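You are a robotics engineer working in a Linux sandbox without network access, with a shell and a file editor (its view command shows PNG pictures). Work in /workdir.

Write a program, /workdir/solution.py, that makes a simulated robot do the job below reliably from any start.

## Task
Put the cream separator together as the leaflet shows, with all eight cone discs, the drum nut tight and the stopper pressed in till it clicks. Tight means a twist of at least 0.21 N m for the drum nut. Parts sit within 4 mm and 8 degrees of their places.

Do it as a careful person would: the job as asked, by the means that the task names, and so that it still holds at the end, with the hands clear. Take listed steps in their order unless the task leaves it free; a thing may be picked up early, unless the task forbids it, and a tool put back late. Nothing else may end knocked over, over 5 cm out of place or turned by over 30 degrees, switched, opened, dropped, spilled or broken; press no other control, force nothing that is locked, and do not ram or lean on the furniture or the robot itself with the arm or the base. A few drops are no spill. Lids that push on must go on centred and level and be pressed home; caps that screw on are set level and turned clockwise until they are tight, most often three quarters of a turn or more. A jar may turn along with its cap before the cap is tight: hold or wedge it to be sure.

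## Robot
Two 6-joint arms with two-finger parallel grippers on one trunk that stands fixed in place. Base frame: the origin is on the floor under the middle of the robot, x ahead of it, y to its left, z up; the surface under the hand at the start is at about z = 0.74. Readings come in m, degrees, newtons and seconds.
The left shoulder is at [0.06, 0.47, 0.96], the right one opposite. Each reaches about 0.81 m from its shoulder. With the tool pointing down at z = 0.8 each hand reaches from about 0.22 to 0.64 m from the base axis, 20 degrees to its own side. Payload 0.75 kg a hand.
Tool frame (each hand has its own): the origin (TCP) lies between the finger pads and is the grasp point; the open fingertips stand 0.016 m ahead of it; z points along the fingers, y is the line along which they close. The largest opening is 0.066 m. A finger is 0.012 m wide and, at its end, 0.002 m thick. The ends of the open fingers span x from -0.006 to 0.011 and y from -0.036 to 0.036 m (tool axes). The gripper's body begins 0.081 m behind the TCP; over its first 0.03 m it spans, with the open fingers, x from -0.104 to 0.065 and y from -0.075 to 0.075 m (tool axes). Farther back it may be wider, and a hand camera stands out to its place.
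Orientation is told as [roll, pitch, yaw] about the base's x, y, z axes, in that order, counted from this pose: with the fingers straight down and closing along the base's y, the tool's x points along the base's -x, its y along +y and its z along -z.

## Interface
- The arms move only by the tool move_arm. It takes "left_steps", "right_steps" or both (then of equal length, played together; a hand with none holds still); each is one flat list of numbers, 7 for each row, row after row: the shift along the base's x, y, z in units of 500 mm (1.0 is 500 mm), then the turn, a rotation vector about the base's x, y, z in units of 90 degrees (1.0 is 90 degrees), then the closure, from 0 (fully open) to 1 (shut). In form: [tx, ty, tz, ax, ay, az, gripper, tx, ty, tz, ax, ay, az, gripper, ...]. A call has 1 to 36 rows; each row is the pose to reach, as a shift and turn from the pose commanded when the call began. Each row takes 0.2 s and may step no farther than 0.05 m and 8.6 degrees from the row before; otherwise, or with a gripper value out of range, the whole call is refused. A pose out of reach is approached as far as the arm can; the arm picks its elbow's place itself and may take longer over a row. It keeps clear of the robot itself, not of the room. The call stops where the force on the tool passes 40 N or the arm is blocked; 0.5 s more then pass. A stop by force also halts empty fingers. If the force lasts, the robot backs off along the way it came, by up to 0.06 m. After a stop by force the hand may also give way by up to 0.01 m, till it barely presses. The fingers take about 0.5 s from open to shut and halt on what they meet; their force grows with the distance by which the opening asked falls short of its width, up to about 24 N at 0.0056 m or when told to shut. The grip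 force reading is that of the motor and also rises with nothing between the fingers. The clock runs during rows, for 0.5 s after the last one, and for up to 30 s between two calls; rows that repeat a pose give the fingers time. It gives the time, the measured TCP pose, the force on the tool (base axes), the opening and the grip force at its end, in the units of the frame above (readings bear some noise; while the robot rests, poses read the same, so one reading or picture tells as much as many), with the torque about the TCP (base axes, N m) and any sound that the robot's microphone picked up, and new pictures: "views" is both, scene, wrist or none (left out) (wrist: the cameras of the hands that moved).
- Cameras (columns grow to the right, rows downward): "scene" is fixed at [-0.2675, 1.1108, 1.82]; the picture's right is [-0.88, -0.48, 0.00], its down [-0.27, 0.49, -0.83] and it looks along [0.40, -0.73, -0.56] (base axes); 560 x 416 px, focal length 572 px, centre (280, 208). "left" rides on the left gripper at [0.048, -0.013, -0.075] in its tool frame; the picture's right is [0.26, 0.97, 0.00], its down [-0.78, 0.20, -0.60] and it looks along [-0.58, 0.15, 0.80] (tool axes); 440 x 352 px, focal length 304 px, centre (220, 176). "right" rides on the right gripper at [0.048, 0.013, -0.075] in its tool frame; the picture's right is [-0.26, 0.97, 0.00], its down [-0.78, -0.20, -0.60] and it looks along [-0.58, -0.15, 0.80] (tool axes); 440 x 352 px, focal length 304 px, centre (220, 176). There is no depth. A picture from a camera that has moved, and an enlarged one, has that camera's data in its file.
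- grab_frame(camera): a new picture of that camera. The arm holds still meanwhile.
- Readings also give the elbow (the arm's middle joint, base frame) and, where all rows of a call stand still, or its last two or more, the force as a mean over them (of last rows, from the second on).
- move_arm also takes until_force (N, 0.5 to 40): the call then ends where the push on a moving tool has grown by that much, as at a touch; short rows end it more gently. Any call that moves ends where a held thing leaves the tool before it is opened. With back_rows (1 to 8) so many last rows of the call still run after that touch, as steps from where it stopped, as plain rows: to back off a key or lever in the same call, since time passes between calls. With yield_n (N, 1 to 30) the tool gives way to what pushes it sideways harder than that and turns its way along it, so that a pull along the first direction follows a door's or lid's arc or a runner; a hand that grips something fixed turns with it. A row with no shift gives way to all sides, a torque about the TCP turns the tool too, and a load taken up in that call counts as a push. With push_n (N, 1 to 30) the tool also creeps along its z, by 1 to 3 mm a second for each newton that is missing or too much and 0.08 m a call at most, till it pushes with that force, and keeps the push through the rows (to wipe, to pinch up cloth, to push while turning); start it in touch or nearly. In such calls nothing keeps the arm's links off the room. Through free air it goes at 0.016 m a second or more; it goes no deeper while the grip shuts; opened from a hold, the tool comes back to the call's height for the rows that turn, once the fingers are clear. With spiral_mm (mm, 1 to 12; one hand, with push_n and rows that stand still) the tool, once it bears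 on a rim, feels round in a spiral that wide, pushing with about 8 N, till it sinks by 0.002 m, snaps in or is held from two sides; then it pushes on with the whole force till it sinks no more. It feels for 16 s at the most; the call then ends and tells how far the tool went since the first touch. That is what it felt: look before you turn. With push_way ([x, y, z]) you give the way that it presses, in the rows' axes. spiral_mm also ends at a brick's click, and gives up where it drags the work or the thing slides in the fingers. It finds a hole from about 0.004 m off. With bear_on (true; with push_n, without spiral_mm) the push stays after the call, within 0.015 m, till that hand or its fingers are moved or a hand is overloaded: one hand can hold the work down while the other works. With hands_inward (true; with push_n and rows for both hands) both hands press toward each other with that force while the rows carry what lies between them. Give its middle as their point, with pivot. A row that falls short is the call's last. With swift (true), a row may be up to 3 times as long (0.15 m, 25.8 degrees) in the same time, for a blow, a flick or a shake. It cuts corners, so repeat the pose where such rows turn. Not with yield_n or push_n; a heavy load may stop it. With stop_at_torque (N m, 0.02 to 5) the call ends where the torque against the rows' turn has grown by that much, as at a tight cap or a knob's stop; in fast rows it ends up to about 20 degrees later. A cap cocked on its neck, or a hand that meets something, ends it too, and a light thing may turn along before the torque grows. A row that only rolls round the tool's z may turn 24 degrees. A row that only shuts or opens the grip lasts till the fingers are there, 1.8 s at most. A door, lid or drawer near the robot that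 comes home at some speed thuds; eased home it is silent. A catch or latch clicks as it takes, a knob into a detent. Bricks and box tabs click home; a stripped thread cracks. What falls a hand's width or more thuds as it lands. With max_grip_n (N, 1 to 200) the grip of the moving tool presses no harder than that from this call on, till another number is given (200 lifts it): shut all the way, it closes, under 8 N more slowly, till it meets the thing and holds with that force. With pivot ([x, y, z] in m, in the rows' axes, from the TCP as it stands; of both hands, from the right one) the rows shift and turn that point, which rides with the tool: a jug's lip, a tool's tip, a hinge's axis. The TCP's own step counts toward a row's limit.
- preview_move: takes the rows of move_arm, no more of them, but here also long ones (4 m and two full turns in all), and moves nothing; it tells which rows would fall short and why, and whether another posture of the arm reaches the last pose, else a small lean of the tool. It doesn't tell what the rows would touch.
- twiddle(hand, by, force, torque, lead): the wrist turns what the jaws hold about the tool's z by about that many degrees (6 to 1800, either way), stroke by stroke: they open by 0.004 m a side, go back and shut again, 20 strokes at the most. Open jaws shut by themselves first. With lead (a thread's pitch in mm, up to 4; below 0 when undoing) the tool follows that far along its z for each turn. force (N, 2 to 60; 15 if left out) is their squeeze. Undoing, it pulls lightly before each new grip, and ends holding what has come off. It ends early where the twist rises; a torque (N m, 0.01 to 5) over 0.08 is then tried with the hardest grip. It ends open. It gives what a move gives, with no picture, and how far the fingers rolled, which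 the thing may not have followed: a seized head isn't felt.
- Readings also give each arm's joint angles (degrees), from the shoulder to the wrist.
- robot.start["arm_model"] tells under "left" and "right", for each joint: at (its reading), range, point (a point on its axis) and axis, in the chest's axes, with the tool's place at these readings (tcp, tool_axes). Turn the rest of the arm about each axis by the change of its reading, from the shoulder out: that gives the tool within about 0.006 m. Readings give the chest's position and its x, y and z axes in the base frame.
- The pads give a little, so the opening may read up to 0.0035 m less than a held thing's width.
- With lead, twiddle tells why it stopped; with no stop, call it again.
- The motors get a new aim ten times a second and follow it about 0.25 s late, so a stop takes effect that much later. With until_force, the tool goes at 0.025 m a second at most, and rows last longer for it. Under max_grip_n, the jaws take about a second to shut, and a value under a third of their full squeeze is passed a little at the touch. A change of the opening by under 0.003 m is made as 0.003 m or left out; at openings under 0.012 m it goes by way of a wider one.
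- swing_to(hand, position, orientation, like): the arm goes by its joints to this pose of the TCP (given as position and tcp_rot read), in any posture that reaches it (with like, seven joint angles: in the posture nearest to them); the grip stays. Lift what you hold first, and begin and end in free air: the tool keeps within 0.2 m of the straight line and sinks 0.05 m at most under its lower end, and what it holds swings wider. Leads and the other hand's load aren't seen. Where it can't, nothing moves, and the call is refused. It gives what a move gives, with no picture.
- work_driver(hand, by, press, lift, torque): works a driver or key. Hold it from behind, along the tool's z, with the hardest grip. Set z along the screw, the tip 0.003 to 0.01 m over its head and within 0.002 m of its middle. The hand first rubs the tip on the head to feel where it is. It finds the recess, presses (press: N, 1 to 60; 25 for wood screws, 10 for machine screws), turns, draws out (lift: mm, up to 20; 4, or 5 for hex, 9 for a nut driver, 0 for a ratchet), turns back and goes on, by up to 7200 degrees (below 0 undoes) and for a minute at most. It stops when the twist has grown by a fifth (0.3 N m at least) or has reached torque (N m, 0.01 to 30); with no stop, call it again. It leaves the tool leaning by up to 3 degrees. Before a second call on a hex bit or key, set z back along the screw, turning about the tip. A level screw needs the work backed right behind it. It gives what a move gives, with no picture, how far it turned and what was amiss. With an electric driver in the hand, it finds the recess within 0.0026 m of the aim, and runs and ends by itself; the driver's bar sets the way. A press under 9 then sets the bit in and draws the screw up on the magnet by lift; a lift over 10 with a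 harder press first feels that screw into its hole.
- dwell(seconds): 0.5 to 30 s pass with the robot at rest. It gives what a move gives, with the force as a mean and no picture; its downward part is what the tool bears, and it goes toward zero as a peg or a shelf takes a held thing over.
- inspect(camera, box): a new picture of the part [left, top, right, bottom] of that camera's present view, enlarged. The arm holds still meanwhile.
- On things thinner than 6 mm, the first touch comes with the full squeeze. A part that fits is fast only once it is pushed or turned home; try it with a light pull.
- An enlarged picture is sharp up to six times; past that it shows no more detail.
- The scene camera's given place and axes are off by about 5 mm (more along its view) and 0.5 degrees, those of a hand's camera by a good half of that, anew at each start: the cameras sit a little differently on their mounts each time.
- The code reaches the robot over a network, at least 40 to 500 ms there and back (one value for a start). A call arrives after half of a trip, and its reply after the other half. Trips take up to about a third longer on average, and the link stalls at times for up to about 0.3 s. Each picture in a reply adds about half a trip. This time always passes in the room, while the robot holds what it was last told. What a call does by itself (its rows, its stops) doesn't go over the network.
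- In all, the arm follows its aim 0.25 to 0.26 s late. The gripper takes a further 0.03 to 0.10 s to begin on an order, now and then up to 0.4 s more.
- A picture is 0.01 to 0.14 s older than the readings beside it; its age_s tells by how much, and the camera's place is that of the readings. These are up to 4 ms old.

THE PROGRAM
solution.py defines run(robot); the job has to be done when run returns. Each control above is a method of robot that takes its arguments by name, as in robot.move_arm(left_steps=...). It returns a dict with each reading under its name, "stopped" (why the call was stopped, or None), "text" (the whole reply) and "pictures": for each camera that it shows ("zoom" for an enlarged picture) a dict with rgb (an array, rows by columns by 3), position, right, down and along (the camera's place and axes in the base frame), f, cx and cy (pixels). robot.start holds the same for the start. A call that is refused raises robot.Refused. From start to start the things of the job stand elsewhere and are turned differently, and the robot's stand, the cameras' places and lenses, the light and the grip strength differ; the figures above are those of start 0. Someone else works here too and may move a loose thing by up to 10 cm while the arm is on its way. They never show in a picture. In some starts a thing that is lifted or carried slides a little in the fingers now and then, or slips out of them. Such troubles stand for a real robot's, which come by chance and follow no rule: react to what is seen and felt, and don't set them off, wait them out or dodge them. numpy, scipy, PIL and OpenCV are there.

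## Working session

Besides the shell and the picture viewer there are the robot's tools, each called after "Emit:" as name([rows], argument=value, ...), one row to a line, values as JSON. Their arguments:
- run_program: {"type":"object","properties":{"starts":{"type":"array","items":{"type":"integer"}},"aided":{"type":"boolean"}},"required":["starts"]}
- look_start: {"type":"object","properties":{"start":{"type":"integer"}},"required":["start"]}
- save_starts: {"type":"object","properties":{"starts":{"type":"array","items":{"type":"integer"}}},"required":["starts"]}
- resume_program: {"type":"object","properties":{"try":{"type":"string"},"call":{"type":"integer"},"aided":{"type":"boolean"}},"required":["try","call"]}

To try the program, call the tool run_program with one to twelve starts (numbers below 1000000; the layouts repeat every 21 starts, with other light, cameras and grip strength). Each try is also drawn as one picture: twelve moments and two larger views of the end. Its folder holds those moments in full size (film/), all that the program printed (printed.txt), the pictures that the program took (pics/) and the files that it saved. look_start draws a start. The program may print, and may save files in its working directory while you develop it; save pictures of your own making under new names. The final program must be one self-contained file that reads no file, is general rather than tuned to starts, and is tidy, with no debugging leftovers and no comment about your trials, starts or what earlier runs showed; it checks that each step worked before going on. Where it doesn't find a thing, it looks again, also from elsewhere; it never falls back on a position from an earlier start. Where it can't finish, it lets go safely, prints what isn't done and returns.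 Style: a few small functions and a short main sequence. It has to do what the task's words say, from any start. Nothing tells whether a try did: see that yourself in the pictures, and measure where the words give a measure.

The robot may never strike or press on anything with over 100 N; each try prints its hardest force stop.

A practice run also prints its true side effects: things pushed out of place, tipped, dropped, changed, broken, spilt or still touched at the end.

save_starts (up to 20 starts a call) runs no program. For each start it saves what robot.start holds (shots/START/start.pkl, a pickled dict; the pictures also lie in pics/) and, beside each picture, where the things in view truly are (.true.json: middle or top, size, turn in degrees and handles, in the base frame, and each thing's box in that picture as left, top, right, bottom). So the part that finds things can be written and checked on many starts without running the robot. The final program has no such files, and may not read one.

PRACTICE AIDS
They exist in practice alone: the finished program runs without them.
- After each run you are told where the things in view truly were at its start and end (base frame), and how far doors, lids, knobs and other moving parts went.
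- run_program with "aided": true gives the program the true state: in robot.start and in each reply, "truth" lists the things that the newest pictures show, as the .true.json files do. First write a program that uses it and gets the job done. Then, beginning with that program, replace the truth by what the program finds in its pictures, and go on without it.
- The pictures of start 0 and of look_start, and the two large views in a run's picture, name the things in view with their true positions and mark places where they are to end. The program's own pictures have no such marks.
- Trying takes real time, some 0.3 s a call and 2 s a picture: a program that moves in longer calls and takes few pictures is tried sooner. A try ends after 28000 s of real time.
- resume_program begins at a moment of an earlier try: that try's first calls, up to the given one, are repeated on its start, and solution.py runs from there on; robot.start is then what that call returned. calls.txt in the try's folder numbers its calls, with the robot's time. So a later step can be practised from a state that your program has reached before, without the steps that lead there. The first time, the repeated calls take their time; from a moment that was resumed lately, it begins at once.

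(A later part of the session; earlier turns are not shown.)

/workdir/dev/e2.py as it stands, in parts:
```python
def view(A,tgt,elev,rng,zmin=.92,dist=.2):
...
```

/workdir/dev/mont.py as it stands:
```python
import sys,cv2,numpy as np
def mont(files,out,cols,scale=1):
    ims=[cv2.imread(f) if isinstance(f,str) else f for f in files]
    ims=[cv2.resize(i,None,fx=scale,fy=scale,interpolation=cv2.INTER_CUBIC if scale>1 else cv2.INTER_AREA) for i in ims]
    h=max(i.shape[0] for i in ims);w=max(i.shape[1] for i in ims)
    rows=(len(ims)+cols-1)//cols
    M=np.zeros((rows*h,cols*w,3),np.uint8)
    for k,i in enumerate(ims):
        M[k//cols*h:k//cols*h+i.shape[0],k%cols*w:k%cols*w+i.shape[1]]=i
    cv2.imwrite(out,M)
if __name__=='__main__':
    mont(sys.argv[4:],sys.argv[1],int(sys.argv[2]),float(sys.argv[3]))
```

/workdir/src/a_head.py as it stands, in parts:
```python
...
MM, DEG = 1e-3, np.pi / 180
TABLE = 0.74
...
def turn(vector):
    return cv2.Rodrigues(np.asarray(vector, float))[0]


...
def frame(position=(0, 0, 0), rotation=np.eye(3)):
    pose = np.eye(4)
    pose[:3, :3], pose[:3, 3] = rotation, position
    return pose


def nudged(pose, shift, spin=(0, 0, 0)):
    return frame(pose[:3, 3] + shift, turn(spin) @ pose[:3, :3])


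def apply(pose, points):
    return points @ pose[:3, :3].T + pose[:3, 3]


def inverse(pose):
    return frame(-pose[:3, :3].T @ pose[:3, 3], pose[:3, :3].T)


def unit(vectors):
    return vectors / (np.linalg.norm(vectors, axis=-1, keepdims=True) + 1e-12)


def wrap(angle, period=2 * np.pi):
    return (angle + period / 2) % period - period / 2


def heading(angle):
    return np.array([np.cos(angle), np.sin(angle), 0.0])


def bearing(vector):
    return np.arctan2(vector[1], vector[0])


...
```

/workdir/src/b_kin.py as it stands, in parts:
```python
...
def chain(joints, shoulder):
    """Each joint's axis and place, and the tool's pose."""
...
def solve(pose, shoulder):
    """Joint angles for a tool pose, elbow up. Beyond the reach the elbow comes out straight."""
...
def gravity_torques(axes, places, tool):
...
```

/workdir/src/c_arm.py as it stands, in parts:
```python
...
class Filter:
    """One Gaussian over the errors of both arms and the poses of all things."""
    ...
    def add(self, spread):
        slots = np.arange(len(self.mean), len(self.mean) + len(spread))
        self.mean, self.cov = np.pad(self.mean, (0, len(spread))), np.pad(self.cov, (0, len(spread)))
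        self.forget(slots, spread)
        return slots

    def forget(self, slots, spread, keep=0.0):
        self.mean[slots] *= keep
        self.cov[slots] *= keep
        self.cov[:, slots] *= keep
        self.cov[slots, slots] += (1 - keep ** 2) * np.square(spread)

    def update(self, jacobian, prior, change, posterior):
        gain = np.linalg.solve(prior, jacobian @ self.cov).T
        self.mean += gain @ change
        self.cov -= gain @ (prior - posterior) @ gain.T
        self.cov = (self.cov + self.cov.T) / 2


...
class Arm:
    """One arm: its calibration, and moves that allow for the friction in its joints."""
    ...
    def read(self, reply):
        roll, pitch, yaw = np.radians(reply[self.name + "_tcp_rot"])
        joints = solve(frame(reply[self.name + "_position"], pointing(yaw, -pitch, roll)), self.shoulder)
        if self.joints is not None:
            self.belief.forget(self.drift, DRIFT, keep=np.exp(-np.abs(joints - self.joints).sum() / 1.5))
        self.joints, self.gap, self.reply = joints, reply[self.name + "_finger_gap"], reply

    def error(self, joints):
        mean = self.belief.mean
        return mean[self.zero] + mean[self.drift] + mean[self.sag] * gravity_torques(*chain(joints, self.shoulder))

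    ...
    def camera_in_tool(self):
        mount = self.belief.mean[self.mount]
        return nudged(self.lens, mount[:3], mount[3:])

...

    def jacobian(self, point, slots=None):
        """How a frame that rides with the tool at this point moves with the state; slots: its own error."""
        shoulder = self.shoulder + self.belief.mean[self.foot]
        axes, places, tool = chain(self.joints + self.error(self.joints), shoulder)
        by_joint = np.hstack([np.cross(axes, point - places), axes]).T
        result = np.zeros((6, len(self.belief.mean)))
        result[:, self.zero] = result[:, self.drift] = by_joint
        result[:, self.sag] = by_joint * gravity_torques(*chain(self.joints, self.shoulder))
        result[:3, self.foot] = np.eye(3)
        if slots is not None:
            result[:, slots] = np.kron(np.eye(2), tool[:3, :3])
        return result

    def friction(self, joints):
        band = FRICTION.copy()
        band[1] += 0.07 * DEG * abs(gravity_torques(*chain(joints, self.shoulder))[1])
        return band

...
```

View /workdir/dev/m.png

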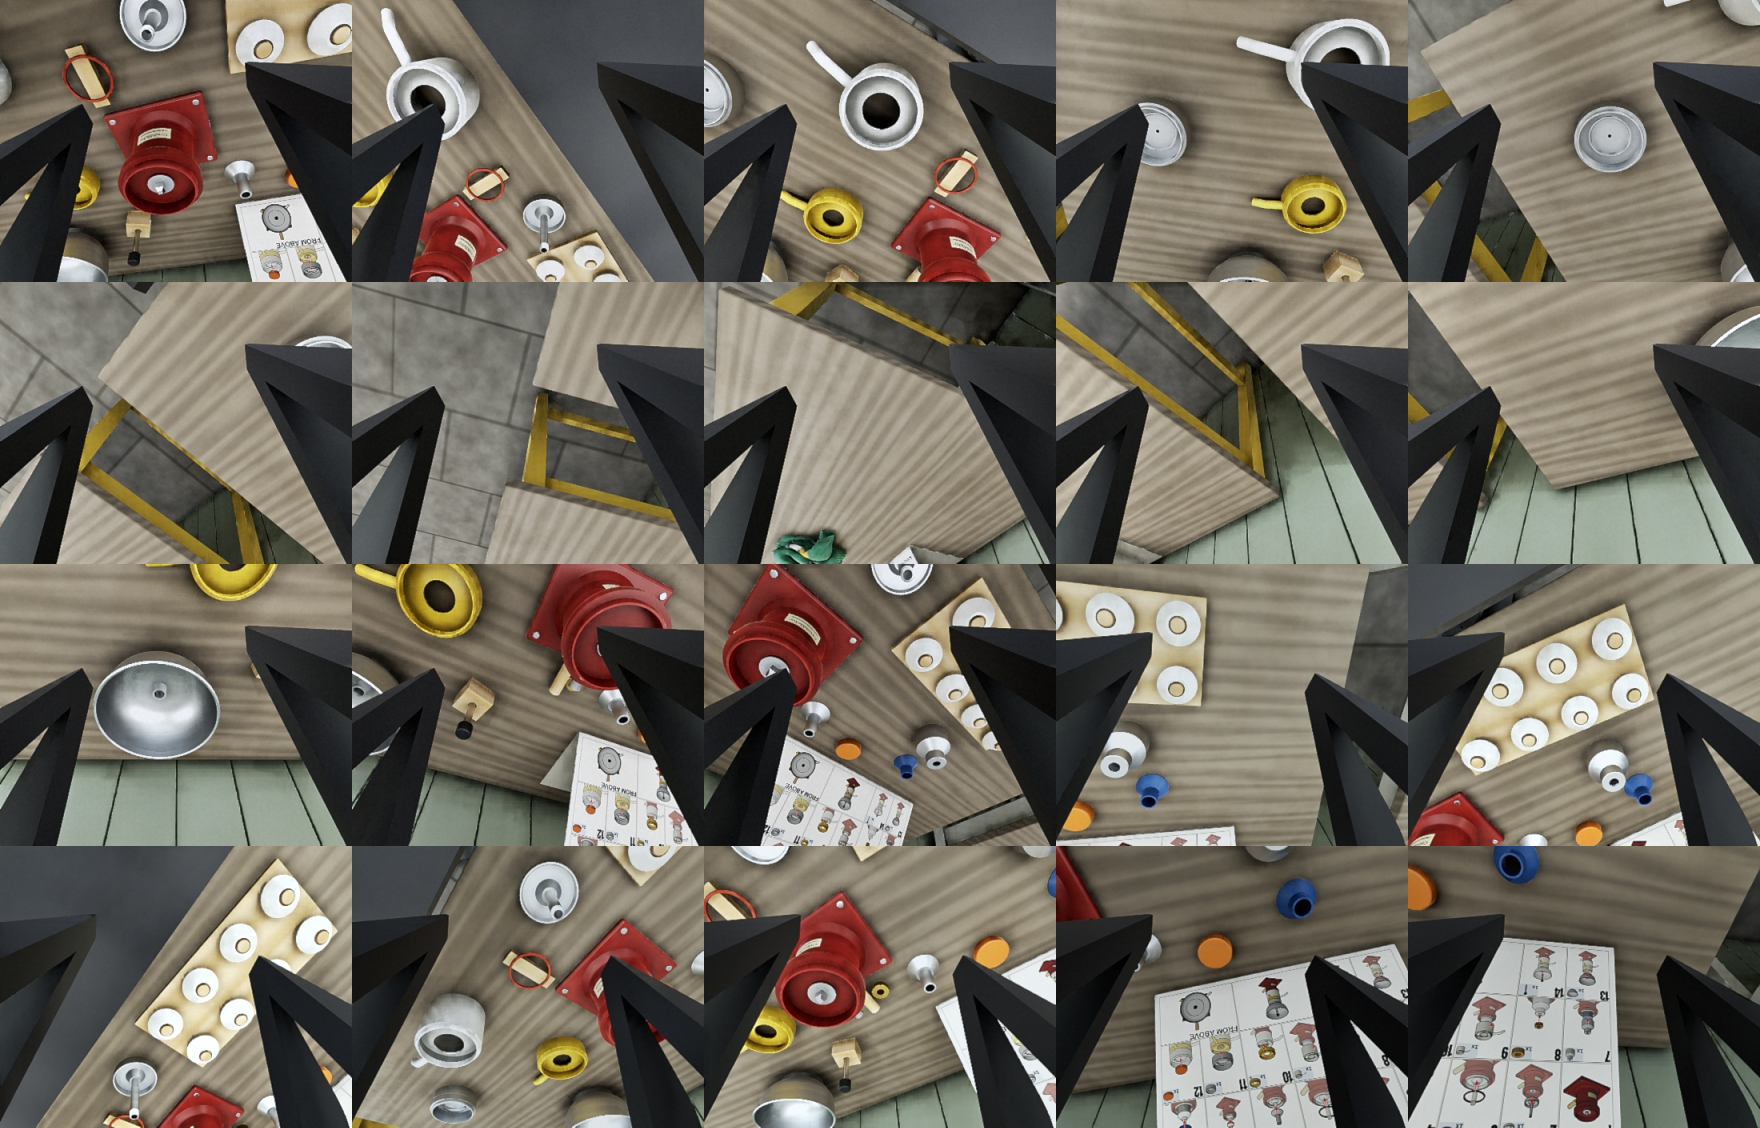

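```bash
cd /workdir; cat > src/d_parts.py <<'E'

# ---------------------------------------------------------------- the parts

@dataclass
class Kind:
    """A turned part. Lengths are in mm from the middle of its foot."""
    profile: list       # (radius, height) from the foot over the top inwards
    rims: list          # the corners of the profile that show best from above
    paint: tuple        # a place (radius, height) and the range of hue, saturation and brightness there
    rest: float = 0     # height of the foot over the table where it is kept
    rods: tuple = ()    # straight edges and pipes: (start, end, radius)
    period: float = 360

    def __post_init__(self):
        self.profile, self.rest = np.array(self.profile) * MM, self.rest * MM
        self.rods = [(np.array(a) * MM, np.array(b) * MM, radius * MM) for a, b, radius in self.rods]
        self.radius, self.height = self.profile.max(axis=0)


def oblong(length, width, height):
    corners = [(x * length / 2, y * width / 2, height) for x, y in ((1, 1), (-1, 1), (-1, -1), (1, -1))]
    return [(a, b, 0) for a, b in zip(corners, corners[1:] + corners[:1])]


RED, ORANGE = ((-20, 18), (0.5, 1), (0.1, 1)), ((15, 42), (0.5, 1), (0.4, 1))
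YELLOW, BLUE = ((36, 64), (0.45, 1), (0.2, 1)), ((-160, -115), (0.35, 1), (0.1, 1))
PALE, BLACK = ((-180, 180), (0, 0.3), (0.3, 1)), ((-180, 180), (0, 1), (0, 0.35))

KINDS = {
    "housing": Kind([(58, 10), (46.4, 20), (46.4, 92), (57, 100), (57, 112), (48, 112), (48, 122.2), (45.7, 122.2),
                     (45.7, 106.4), (18.3, 106.4), (18.3, 108.4), (0, 108.4)], [4, 6, 7], (52, 112, RED),
                    rods=oblong(140, 140, 10), period=90),
    "bowl": Kind([(54, 0), (54, 10), (72, 24.5), (83.7, 39.5), (86.5, 54.5), (88.7, 69.5), (91.8, 84.5), (87.5, 84.5),
                  (70, 30), (9, 10), (9, 24), (6.5, 24)], [6, 7], (89.5, 84.5, PALE)),
    "skim milk spout": Kind([(54, 0), (54, 72), (49, 72), (49, 79), (46.5, 79), (46.5, 62), (24.6, 62), (24.6, 60)],
                            [1, 4, 6], (51, 72, PALE), rods=[((60, 0, 30), (100, 0, 25), 7)]),
    "cream spout": Kind([(54, 0), (54, 25.5), (49, 25.5), (49, 32.7), (46.6, 32.7), (46.6, 16.5), (20.4, 16.5),
                         (20.4, 14.5)], [1, 4, 6], (51, 25.5, YELLOW), rods=[((60, 0, 16), (100, 0, 12), 7)]),
    "float chamber": Kind([(54, 0), (54, 33.8), (49.3, 33.8), (49.3, 41.1), (46.5, 41.1), (46.5, 12.6), (33.6, 12.6),
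                           (33.6, 14.3), (31.3, 14.3), (31.3, 12.6), (2.7, 12.6)], [1, 4, 8], (20, 12.6, PALE)),
    "drum base": Kind([(39, 0), (39, 19), (36.6, 19), (36.6, 8), (17.7, 8), (10.1, 21), (6.9, 21), (6.9, 94), (5.9, 95),
                       (4.7, 95), (4.7, 60)], [1, 2, 4, 9], (26, 8, PALE)),
    "drum hood": Kind([(34.5, 0), (34.5, 37.1), (18.8, 56), (18.8, 75), (7.7, 75), (7.7, 72)], [1, 3, 4],
                      (13, 75, PALE)),
    "cone disc": Kind([(29, 0), (29, 1.6), (15, 17.5), (11.5, 17.5), (11.5, 16)], [1, 3], (22, 9.6, PALE), rest=22),
    "disc carrier": Kind([(29, 0), (29, 1.6), (15, 17.5), (9.9, 17.5), (9.9, 57), (8.9, 58), (7.4, 58), (7.4, 30)],
                         [1, 4, 6], (22, 9.6, PALE)),
    "necked disc": Kind([(29, 0), (29, 1.6), (14, 17.4), (14, 37.8), (11.5, 37.8), (11.5, 17)], [1, 3, 4],
                        (22, 9, BLUE)),
    "sealing ring": Kind([(35, 0), (35, 4), (31, 4), (31, 0)], [1, 2], (33, 4, RED), rest=12),
    "float": Kind([(27, 0), (27, 16.6), (0, 17.5)], [1], (15, 17.5, ORANGE)),
    "stopper": Kind([(5.8, 24), (5.8, 79.4), (11.7, 79.4), (11.7, 97.4), (0, 97.4)], [3], (5, 97.5, BLACK), rest=6),
    "drum nut": Kind([(15.6, 0), (15.6, 11.4), (7, 11.4), (7, 0)], [1, 2], (11, 11.4, YELLOW)),
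}


def circle(radius, height, count):
    angles = np.arange(count) * 2 * np.pi / count
    return np.column_stack([radius * np.cos(angles), radius * np.sin(angles), np.full(count, height)])


def hidden(points, eye, profile):
    """Which points a turned surface hides from the eye."""
    ray, length = unit(eye - points), np.linalg.norm(eye - points, axis=1, keepdims=True)
    (radius, height), (widening, rise) = profile[:-1].T, np.diff(profile, axis=0).T
    rise = np.where(np.abs(rise) < 1e-6, 1e-6, rise)
    wall, slope = radius + widening / rise * (points[:, 2:] - height), widening / rise * ray[:, 2:]
    a = (ray[:, :2] ** 2).sum(axis=1, keepdims=True) - slope ** 2 + 1e-12
    b = (points[:, :2] * ray[:, :2]).sum(axis=1, keepdims=True) - wall * slope
    root = b * b - a * ((points[:, :2] ** 2).sum(axis=1, keepdims=True) - wall ** 2)
    hit = np.zeros(len(points), bool)
    for sign in (1, -1):
        way = (sign * np.sqrt(np.abs(root)) - b) / a
        part = (points[:, 2:] + way * ray[:, 2:] - height) / rise
        hit |= ((root > 0) & (way > 0.6 * MM) & (way < length) & (part >= 0) & (part <= 1)).any(axis=1)
    return hit


def dotted(start, end):
    count = int(np.clip(np.linalg.norm(end - start) / (3 * MM), 1, 12))
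    return start + np.outer((np.arange(count) + 0.5) / count, end - start), np.tile((end - start) / count, (count, 1))


def turned_edges(kind, eye):
    """Points on the rims and the silhouette, each with the step along its edge."""
    edges = []
    for radius, height in kind.profile[kind.profile[:, 0] > 0]:
        points = circle(radius, height, int(250 * np.sqrt(radius)))
        edges.append((points, np.cross(Z, points) * 2 * np.pi / len(points)))
    for (r0, z0), (r1, z1) in zip(kind.profile, kind.profile[1:]):
        cosine = (r0 + (r1 - r0) * (eye[2] - z0) / (z1 - z0)) / np.hypot(*eye[:2]) if abs(z1 - z0) > 3 * MM else 1
        for sign in (1, -1) if abs(cosine) < 0.95 else ():
            side = heading(bearing(eye) + sign * np.arccos(cosine))
            edges.append(dotted(r0 * side + z0 * Z, r1 * side + z1 * Z))
    return edges


def rod_edges(rods, eye):
    edges = []
    for start, end, radius in rods:
        side = radius * unit(np.cross(end - start, eye - start))
        edges += [dotted(start + sign * side, end + sign * side) for sign in ((1, -1) if radius else (1,))]
    return edges


class Thing:
    """A part and what is known of its pose, which is told in the tool's frame while an arm holds it."""

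    def __init__(self, name, pose, belief):
        self.name, self.kind, self.belief = name, KINDS.get(name), belief
        self.slots, self.base, self.holder, self.placed = belief.add(np.zeros(6)), pose, None, False
        self.rods = []

    def suppose(self, pose, shift, spin=(0.2, 0.2, 5), holder=None):
        """Starts afresh from a guess that may be off by shift (mm) and spin (degrees)."""
        self.base, self.holder = pose, holder
        self.belief.forget(self.slots, np.concatenate([np.multiply(shift, MM), np.multiply(spin, DEG)]))

    def local(self):
        change = self.belief.mean[self.slots]
        return nudged(self.base, change[:3], change[3:])

    def pose(self):
        return self.holder.tool() @ self.local() if self.holder else self.local()

    def place(self):
        return self.pose()[:3, 3]

    def jacobian(self):
        if self.holder:
            return self.holder.jacobian(self.place(), self.slots)
        return np.eye(len(self.belief.mean))[self.slots]

    def edges(self, eye):
        return (turned_edges(self.kind, eye) if self.kind else []) + rod_edges(self.rods, eye)

    def hides(self, points, eye):
        back = inverse(self.pose())
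        points, eye = apply(back, points), apply(back, eye)
        ray, middle = unit(eye - points), self.kind.height / 2 * Z
        near = np.linalg.norm(np.cross(middle - points, ray), axis=1) < np.hypot(self.kind.radius, middle[2])
        if near.any():
            near[near] = hidden(points[near], eye, self.kind.profile)
        return near

E
cat > src/e_vision.py <<'E'

# ---------------------------------------------------------------- seeing

def finger_section(gap, side, height):
    """The corners of a finger's cross-section at this height over its tip, in the tool's frame."""
    inner, outer = gap / 2, gap / 2 + min(2.5 * MM + 0.425 * height, 24 * MM)
    return np.array([[x, side * y, 15.5 * MM - height] for y in (inner, outer)
                     for x in (8.4 * MM + 0.205 * height, -1.3 * MM - 0.356 * height)])


def finger_rods(gap, side):
    near, far = np.array([8.43, side * 2.49, 15.5]), np.array([-1.26, side * 0.13, 15.5])
    up_near, up_far, across = np.array([0.205, side * 0.425, -1]), np.array([-0.356, side * 0.097, -1]), 9.69 * X
    lines = ((near + 1.5 * up_near, near + 22 * up_near), (far + 0.15 * across, far + 0.85 * across),
             (far + 2 * up_far, far + 30 * up_far))
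    return [(a * MM + side * gap / 2 * Y, b * MM + side * gap / 2 * Y, 0) for a, b in lines]


def sample(image, pixels):
    pixels = pixels.astype(np.float32).reshape(len(pixels), -1, 2)
    return cv2.remap(image, pixels[..., 0], pixels[..., 1], cv2.INTER_LINEAR, borderMode=cv2.BORDER_REPLICATE)


def edge_field(image):
    """Edge direction as the doubled angle, of a length that nears 1 on clear edges."""
    dx, dy = cv2.Sobel(image, -1, 1, 0, scale=1 / 8), cv2.Sobel(image, -1, 0, 1, scale=1 / 8)
    field = np.dstack([(dx * dx - dy * dy).sum(axis=2), 2 * (dx * dy).sum(axis=2)])
    return field / (np.linalg.norm(field, axis=2, keepdims=True) + 40)


class View:
    """A hand camera's picture, with the arm's readings."""

    def __init__(self, arm, picture):
        self.arm, self.joints, self.rgb = arm, arm.joints, picture["rgb"]
        self.focal, self.centre = picture["f"], np.array([picture["cx"], picture["cy"]]) - 0.5
        self.image = cv2.GaussianBlur(16 * np.sqrt(self.rgb.astype(np.float32)), (0, 0), 0.7)
        self.field = edge_field(self.image)
        self.free = np.zeros(self.rgb.shape[:2], np.uint8)
        self.free[3:-3, 3:-3] = 1
        for side in (1, -1):
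            corners = np.vstack([finger_section(arm.gap, side, height * MM) for height in (0, 50, 72)])
            hull = cv2.convexHull(self.project(corners, arm.camera_in_tool()).astype(np.int32))
            cv2.fillConvexPoly(self.free, hull, 0)
            cv2.polylines(self.free, [hull], True, 0, int(self.focal / 30))

    def camera(self):
        return self.arm.tool(self.joints) @ self.arm.camera_in_tool()

    def project(self, points, camera):
        seen = apply(inverse(camera), points)
        return self.centre + self.focal * seen[:, :2] / np.maximum(seen[:, 2:], 1e-3)

    def jacobian(self, point):
        """How a frame that rides with the camera at this point moves with the state."""
        result = self.arm.jacobian(point, self.arm.mount, self.joints)
        lever = point - self.camera()[:3, 3]
        result[:3, self.arm.mount] += np.cross(result[3:, self.arm.mount].T, lever).T
        return result

    def shows(self, points, others):
        camera = self.camera()
        shown = sample(self.free, self.project(points, camera).clip(-1, 1000))[:, 0] > 0
        for other in others:
            if other.kind and shown.any():
                shown[shown] = ~other.hides(points[shown], camera[:3, 3])
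        return shown

    def outline(self, thing, others, edges=None):
        """The visible points of a thing's edges and their steps, in the room's frame."""
        pose = thing.pose()
        edges = (edges or thing.edges)(apply(inverse(pose), self.camera()[:3, 3]))
        points, steps = (np.vstack(column) for column in zip(*edges))
        points, steps = apply(pose, points), steps @ pose[:3, :3].T
        shown = self.shows(points, {thing, *others})
        return points[shown], steps[shown]

    def normals(self, points, steps, camera):
        """Pixels, the edges' normals there, and the length in pixels that each point stands for."""
        pixels = self.project(points, camera)
        along = (self.project(points + 0.01 * steps, camera) - pixels) * 100
        return pixels, unit(along)[:, ::-1] * [1, -1], np.linalg.norm(along, axis=1)

    def agreement(self, pixels, normals, shifts=np.zeros((1, 2))):
        """How well the picture's edges run along these, for each point and each shift."""
        field = sample(self.field, pixels[:, None] + shifts)
        return field[..., 0] * (normals[:, :1] ** 2 - normals[:, 1:] ** 2) + field[..., 1] * 2 * normals.prod(1)[:, None]

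    def nearest_edges(self, pixels, normals, reach):
        """Signed distance along each normal to the likeliest edge, and whether there is one."""
        offsets = np.arange(-reach - 1, reach + 1.01, 0.5)
        line = pixels[:, None] + offsets[:, None] * normals[:, None]
        aside = 1.2 * normals[:, None, ::-1] * [1, -1]
        colours = sum(sample(self.image, line + sign * aside) for sign in (-1, 0, 1)) / 3
        slope, offsets = np.linalg.norm(colours[:, 2:] - colours[:, :-2], axis=2), offsets[2:-2]
        before, here, after = slope[:, :-2], slope[:, 1:-1], slope[:, 2:]
        merit = ((here >= after) & (here > before)) * np.minimum(here, 25) * np.exp(-1.4 * (offsets / reach) ** 2)
        best = np.arange(len(pixels)), merit.argmax(axis=1)
        between = 0.25 * (before - after)[best] / np.minimum((before - 2 * here + after)[best], -1e-6)
        return offsets[best[1]] + between.clip(-0.5, 0.5), (here[best] > 5) & (merit[best] > 0)

    def painted(self, thing, others):
        """The share of a thing's sample places that have its colour."""
        radius, height, ranges = thing.kind.paint
        points = apply(thing.pose(), circle(radius * MM, (height + 0.2) * MM, 24))
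        points = points[self.shows(points, {thing, *others})]
        if not len(points):
            return 0.5
        colours = sample(self.rgb, self.project(points, self.camera())).astype(np.float32) / 255
        colours = cv2.cvtColor(colours, cv2.COLOR_RGB2HSV)[:, 0]
        colours[:, 0] = wrap(colours[:, 0], 360)
        low, high = np.transpose(ranges)
        return np.all((colours >= low) & (colours <= high), axis=1).mean()


class Fit:
    """A thing's outline drawn onto the edges of a view. Its support tells how much of the outline found an edge."""

    def __init__(self, view, thing, others):
        self.view, self.thing, self.camera, self.origin = view, thing, view.camera(), thing.place()
        self.points, self.steps = view.outline(thing, others)
        self.support, self.size, self.change = 0.0, 0.0, np.zeros(6)
        if len(self.points) < 16:
            return
        self.jacobian = thing.jacobian() - view.jacobian(self.origin)
        sight = self.points.mean(axis=0) - self.camera[:3, 3]
        noise = np.diag([(0.1 * MM) ** 2 + 0.0006 ** 2 * (sight @ sight)] * 3 + [(0.3 * DEG) ** 2] * 3)
        noise[:3, :3] += np.outer(sight, sight) * 0.003 ** 2
        self.prior = self.jacobian @ thing.belief.cov @ self.jacobian.T + noise
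        self.size = np.minimum(view.normals(self.points, self.steps, self.camera)[2], 4).sum()
        self.slide()
        for reach in (5, 3, 3, 2, 2):
            pixels, normals, weights, slopes = self.linearised()
            gaps, found = view.nearest_edges(pixels, normals, reach)
            self.improve(slopes, gaps, weights * found / (1 + (gaps / (0.3 * reach)) ** 2) ** 2, 0.3 * reach)
        self.support = np.average(view.agreement(pixels, normals)[:, 0] * found / (1 + gaps ** 4), weights=weights)
        self.surprise = self.change @ np.linalg.solve(self.prior, self.change)

    def linearised(self):
        spin = turn(self.change[3:])
        levers = (self.points - self.origin) @ spin.T
        points = self.origin + self.change[:3] + levers
        pixels, normals, lengths = self.view.normals(points, self.steps @ spin.T, self.camera)
        seen = apply(inverse(self.camera), points)
        slopes = np.column_stack([normals, -(normals * seen[:, :2]).sum(axis=1) / seen[:, 2]])
        slopes = self.view.focal / seen[:, 2:] * slopes @ self.camera[:3, :3].T
        return pixels, normals, np.minimum(lengths / 4, 1), np.hstack([slopes, np.cross(levers, slopes)])

    def slide(self):
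        """Shifts the outline as a whole to where it agrees best with the picture."""
        pixels, normals, weights, slopes = self.linearised()
        doubt = np.sqrt(np.einsum("ij,jk,ik->i", slopes, self.prior, slopes).max())
        reach = np.clip(3 * doubt, 3, 45)
        shifts = np.array(list(itertools.product(np.linspace(-reach, reach, 2 * int(reach / 1.3) + 1), repeat=2)))
        merit = weights @ self.view.agreement(pixels, normals, shifts) * (1 - 0.15 * (shifts ** 2).sum(1) / reach ** 2)
        self.improve(slopes, normals @ shifts[merit.argmax()], weights, 1.5)

    def improve(self, slopes, gaps, weights, scatter):
        weighted, firmness = slopes.T * weights / scatter ** 2, np.linalg.inv(self.prior)
        self.posterior = np.linalg.inv(weighted @ slopes + firmness)
        self.change = self.change + self.posterior @ (weighted @ gaps - firmness @ self.change)

    def accept(self):
        self.thing.belief.update(self.jacobian, self.prior, self.change, self.posterior)


def peaks(view, kind, count, cell=2 * MM):
    """Places on the table where the picture shows this kind's rims, each with its score."""
    camera = view.camera()
    size, foot = 400, TABLE + kind.rest
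    corner = camera[:2, 3] + 0.25 * camera[:2, 2] - size * cell / 2
    score = np.zeros((size, size), np.float32)
    for radius, height in kind.profile[kind.rims]:
        plane = camera[:3, :3].T @ np.column_stack([cell * X, cell * Y, [*corner, foot + height] - camera[:3, 3]])
        lens = np.array([[view.focal, 0, view.centre[0]], [0, view.focal, view.centre[1]], Z]) @ plane
        image, free = (cv2.warpPerspective(layer, lens, (size, size), flags=cv2.INTER_LINEAR | cv2.WARP_INVERSE_MAP)
                       for layer in (view.image, view.free))
        field = edge_field(image) * free[..., None]
        span = int(radius / cell) + 2
        dy, dx = np.mgrid[-span:span + 1, -span:span + 1]
        ring, angle = np.clip(1.2 - np.abs(np.hypot(dx, dy) - radius / cell), 0, 1), 2 * np.arctan2(dy, dx)
        for layer, wave in ((field[..., 0], np.cos(angle)), (field[..., 1], np.sin(angle))):
            score += cv2.filter2D(layer, -1, ring * wave / ring.sum() / len(kind.rims))
    rows, columns = np.nonzero((score == cv2.dilate(score, np.ones((9, 9)))) & (score > 0.15))
    best = np.argsort(-score[rows, columns])[:count]
    return [(score[rows[i], columns[i]], np.array([*corner + cell * np.array([columns[i], rows[i]]), foot])) for i in best]

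E
python3 - <<'E'
s=open('src/c_arm.py').read()
old=s[s.index("    def jacobian(self, point"):s.index("    def friction")]
new='''    def jacobian(self, point, slots, joints=None):
        """How a frame that rides with the tool at this point moves with the state; slots hold its own error."""
        joints = self.joints if joints is None else joints
        axes, places, tool = chain(joints + self.error(joints), self.shoulder + self.belief.mean[self.foot])
        by_joint = np.hstack([np.cross(axes, point - places), axes]).T
        result = np.zeros((6, len(self.belief.mean)))
        result[:, self.zero] = result[:, self.drift] = by_joint
        result[:, self.sag] = by_joint * gravity_torques(*chain(joints, self.shoulder))
        result[:3, self.foot] = np.eye(3)
        result[:, slots] = np.kron(np.eye(2), tool[:3, :3])
        return result

'''
open('src/c_arm.py','w').write(s.replace(old,new))
E
cat > dev/off.py <<'E'
import pickle,sys,glob,time,types
import numpy as np,cv2
sys.path.insert(0,'dev')
from mont import mont
np.set_printoptions(precision=2,suppress=True,linewidth=200)
exec(''.join(open(f).read() for f in sorted(glob.glob('src/*.py'))))
TN={'necked top disc':'necked disc','milk float':'float','milk tank':'bowl','tank stopper':'stopper'}
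def truth_of(tl):
    o=[]
    for t in tl:
        c=np.array(t['centre'])
        if 'spout' in t['name']: c=c-(t['size'][0]-.108)/2*heading(t['yaw']*DEG)
        o.append((TN.get(t['name'],t['name']),c,t['yaw']))
    return o
def draw(view,things,scale=2,mask=True):
    im=cv2.resize(view.rgb[...,::-1],None,fx=scale,fy=scale,interpolation=cv2.INTER_CUBIC).copy()
    if mask:
        e=cv2.resize(view.free,None,fx=scale,fy=scale,interpolation=cv2.INTER_NEAREST);im[e!=cv2.erode(e,np.ones((2,2)))]=(255,128,0)
    for t in things:
        P,_=view.outline(t,things)
        for u in view.project(P,view.camera()): cv2.circle(im,tuple(int(x) for x in np.round(((u+.5)*scale-.5)*16)),12,(0,255,0),-1,cv2.LINE_AA,4)
    return im
E
cat > dev/c1.py <<'E'
exec(open('dev/off.py').read())
def load(f):
    d=pickle.load(open(f,'rb'));rb=types.SimpleNamespace(start=d['start']);b=Filter();arms={n:Arm(rb,n,b) for n in('right','left')}
    for a in arms.values():
        pics=[l['rep']['pictures'][a.name] for l in d['log'] if l['arm']==a.name]
        v=View(a,dict(pics[0],rgb=np.median([p['rgb'] for p in pics],0).astype(np.uint8)));v.free[3:-3,3:-3]=1
        for rep in range(2):
          for side in(1,-1):
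            t=Thing('finger',np.eye(4),b);t.holder=a;t.rods=finger_rods(a.gap,side);f=Fit(v,t,[]);f.accept();print(a.name,side,round(f.support,2),b.mean[a.mount]*[1e3,1e3,1e3,57,57,57])
    views=[]
    for l in d['log']:
        a=arms[l['arm']];a.read(l['move']);views.append(View(a,l['rep']['pictures'][a.name]))
    return d,b,arms,views
if __name__=='__main__':
    d,b,arms,views=load(f'runs/007_start{sys.argv[1]}/log.pkl')
    T=truth_of(d['start']['truth']);things=[]
    for name,kind in KINDS.items():
        t0=time.time();n=8 if name=='cone disc' else 1
        c=sorted([(s,i,p) for i,v in enumerate(views) for s,p in peaks(v,kind,2+n)],key=lambda x:-x[0]);t1=time.time()
        tried=[];res=[]
        th=Thing(name,np.eye(4),b)
        for s,i,p in c:
            if any(np.linalg.norm(p-q)<.015 for q in tried) or any(np.hypot(*(p-o.place())[:2])<o.kind.radius+kind.radius-.01 for o in things): continue
            tried.append(p);th.suppose(frame(p),(4,4,.5))
            fs=[(Fit(v,th,things),v) for v in views];fs=[(f,v) for f,v in fs if f.size>0]
            sup=np.average([f.support for f,v in fs],weights=[f.size for f,v in fs]) if fs else 0
            res.append((sup,views[i].painted(th,things),s,i,p,len(fs)))
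            if len(tried)>=n+4: break
        res.sort(key=lambda r:-r[0]*(.5+r[1]))
        print(name,round(t1-t0,1),round(time.time()-t1,1),' | '.join(f'{r[0]:.2f} c{r[1]:.1f} s{r[2]:.2f} n{r[5]}' for r in res[:n+2]))
        for r in res[:n]:
            th=Thing(name,np.eye(4),b);th.suppose(frame(r[4]),(20,20,.5));o=[]
            for v in [views[r[3]]]+views[:r[3]]+views[r[3]+1:]:
                f=Fit(v,th,things)
                if f.size>0: o.append(f'{f.support:.2f}/{f.size:.0f}/{f.surprise:.0f}')
                if f.support>.35 and f.surprise<40: f.accept()
            things.append(th)
            if n==1: print('      ',' '.join(o))
    for th in things:
        e=[(th.place()-c)[:2]*1e3 for n,c,y in T if n==th.name]
        print(th.name,th.place().round(4).tolist(),min(e,key=np.linalg.norm) if e else '')
    for a in arms.values(): print(b.mean[a.zero]/DEG,b.mean[a.sag]/DEG,b.mean[a.foot]/MM,b.mean[a.mount]*[1e3,1e3,1e3,57,57,57])
    mont([draw(views[i],things) for i in(1,8,9,10,13,16)],'dev/m.png',3,.75)
E
python3 dev/c1.py 10
```

```text
right 1 0.97 [-2.94  3.72 -0.65 -0.09 -0.02 -0.03]
right -1 0.98 [-3.33  3.85  0.52 -0.16 -0.03  0.03]
right 1 0.97 [-3.35  3.83  0.49 -0.18 -0.02  0.03]
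right -1 0.98 [-3.35  3.8   0.49 -0.2  -0.02  0.04]
left 1 0.97 [-0.01  0.09  0.47 -0.03  0.02  0.  ]
left -1 0.96 [-0.17  0.12  0.96 -0.11 -0.04 -0.03]
left 1 0.97 [-0.17  0.08  0.97 -0.13 -0.04 -0.04]
left -1 0.96 [-0.14  0.02  1.03 -0.17 -0.08 -0.05]
housing 1.4 0.7 0.53 c1.0 s0.57 n9 | 0.43 c1.0 s0.70 n9 | 0.23 c0.0 s0.49 n5
       0.47/1081/0 0.55/383/2 0.48/603/4 0.61/881/3 0.69/171/2 0.70/143/1 0.49/305/2 0.51/1139/3
bowl 0.8 0.3 0.48 c1.0 s0.87 n6 | 0.23 c0.8 s0.35 n7 | 0.13 c0.8 s0.25 n6
       0.63/1156/2 0.39/487/1 0.53/152/0 0.41/321/1 0.32/463/3 0.39/893/5
skim milk spout 1.3 0.2 0.55 c1.0 s0.90 n4 | 0.27 c0.8 s0.63 n5 | 0.25 c0.1 s0.53 n6
       0.67/1206/1 0.52/911/4 0.57/615/7 0.42/1052/12
cream spout 1.3 0.2 0.64 c1.0 s0.84 n6 | 0.49 c0.0 s0.64 n5 | 0.20 c0.0 s0.32 n5
       0.64/928/3 0.64/842/4 0.61/433/1 0.69/937/5 0.55/738/2 0.60/368/1
float chamber 1.4 0.3 0.57 c1.0 s0.69 n5 | 0.18 c1.0 s0.40 n5 | 0.17 c1.0 s0.37 n4
       0.60/1462/4 0.59/549/1 0.60/829/1 0.63/115/1 0.46/643/2
drum base 1.5 0.3 0.64 c1.0 s0.78 n5 | 0.20 c0.6 s0.35 n5 | 0.15 c1.0 s0.40 n3
       0.67/888/1 0.55/670/9 0.67/464/2 0.59/686/1 0.68/174/3
drum hood 1.1 0.2 0.70 c1.0 s0.85 n4 | 0.22 c1.0 s0.52 n3 | 0.22 c1.0 s0.50 n4
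       0.71/335/1 0.75/222/12 0.67/434/3 0.70/68/1 0.88/77/1
cone disc 0.9 0.4 0.74 c1.0 s0.87 n3 | 0.73 c1.0 s0.88 n2 | 0.73 c1.0 s0.92 n3 | 0.72 c1.0 s0.92 n3 | 0.72 c1.0 s0.92 n3 | 0.72 c1.0 s0.88 n3 | 0.70 c1.0 s0.92 n5 | 0.69 c1.0 s0.86 n3 | 0.32 c0.5 s0.55 n4 | 0.35 c0.1 s0.68 n5
disc carrier 1.1 0.3 0.64 c1.0 s0.73 n6 | 0.15 c1.0 s0.58 n2 | 0.45 c0.0 s0.71 n5
       0.58/381/0 0.45/112/1 0.63/326/0 0.88/91/0 0.67/74/0 0.73/80/1
necked disc 1.3 0.2 0.74 c1.0 s0.85 n6 | 0.21 c0.0 s0.58 n3 | 0.19 c0.0 s0.50 n5
       0.77/437/1 0.66/214/1 0.68/322/4 0.66/282/2 0.85/70/0 0.82/405/6
sealing ring 0.9 0.2 0.70 c1.0 s0.79 n5 | 0.33 c0.0 s0.69 n5 | 0.28 c0.0 s0.52 n3
       0.67/402/1 0.75/419/2 0.55/125/1 0.69/445/2 0.75/229/0
float 0.5 0.2 0.86 c1.0 s0.95 n5 | 0.21 c0.5 s0.95 n3 | 0.38 c0.0 s0.63 n3
       0.85/196/0 0.88/135/0 0.84/123/1 0.87/148/0 0.81/145/2
stopper 0.5 0.2 0.57 c1.0 s0.86 n2 | 0.20 c0.7 s0.85 n3 | 0.29 c0.3 s0.90 n3
       0.68/163/0 0.44/141/0
drum nut 0.7 0.2 0.58 c1.0 s0.93 n2 | 0.22 c1.0 s0.75 n4 | 0.18 c0.7 s0.72 n4
       0.76/134/0 0.29/89/0
housing [0.4729, -0.0448, 0.7407] 
bowl [0.7341, -0.3467, 0.7409] 
skim milk spout [0.2942, -0.2804, 0.7409] [2.34 3.31]
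cream spout [0.5325, -0.2519, 0.7402] [2.81 5.74]
float chamber [0.4195, -0.5273, 0.7402] 
drum base [0.2891, -0.0037, 0.7398] [-0.89  3.31]
drum hood [0.4682, 0.2868, 0.739] [-5.76  4.77]
cone disc [0.2713, 0.2062, 0.7619] [-3.73  2.21]
cone disc [0.3619, 0.2866, 0.762] [-5.07  3.65]
cone disc [0.2815, 0.3775, 0.762] [-6.47  2.49]
cone disc [0.2764, 0.292, 0.7621] [-4.64  2.98]
cone disc [0.3668, 0.3722, 0.762] [-6.21  3.2 ]
cone disc [0.2659, 0.1203, 0.7621] [-2.09  2.33]
cone disc [0.3515, 0.1152, 0.7621] [-2.47  4.16]
cone disc [0.3568, 0.201, 0.762] [-4.23  3.96]
disc carrier [0.588, 0.0708, 0.74] [-1.97  6.83]
necked disc [0.5672, 0.3172, 0.7388] [-5.84  6.25]
sealing ring [0.3421, -0.1157, 0.752] [0.11 3.29]
float [0.6174, 0.1826, 0.7395] [-4.59  7.62]
stopper [0.6794, -0.1637, 0.7458] 
drum nut [0.5814, -0.0152, 0.74] 
[ 1.03  0.4   0.19 -1.47 -1.55  1.39] [ 0.    0.01 -0.03  0.08 -0.36  0.  ] [-0.2   1.05  2.78] [-3.57  2.98  0.05 -0.66  0.18 -0.1 ]
[ 0.04 -0.    0.2   1.86  1.14 -2.46] [ 0.   -0.    0.04  0.02  0.23  0.  ] [ 0.1  -1.15 -2.37] [-0.06 -0.66  1.27 -0.53 -0.16 -0.19]
```

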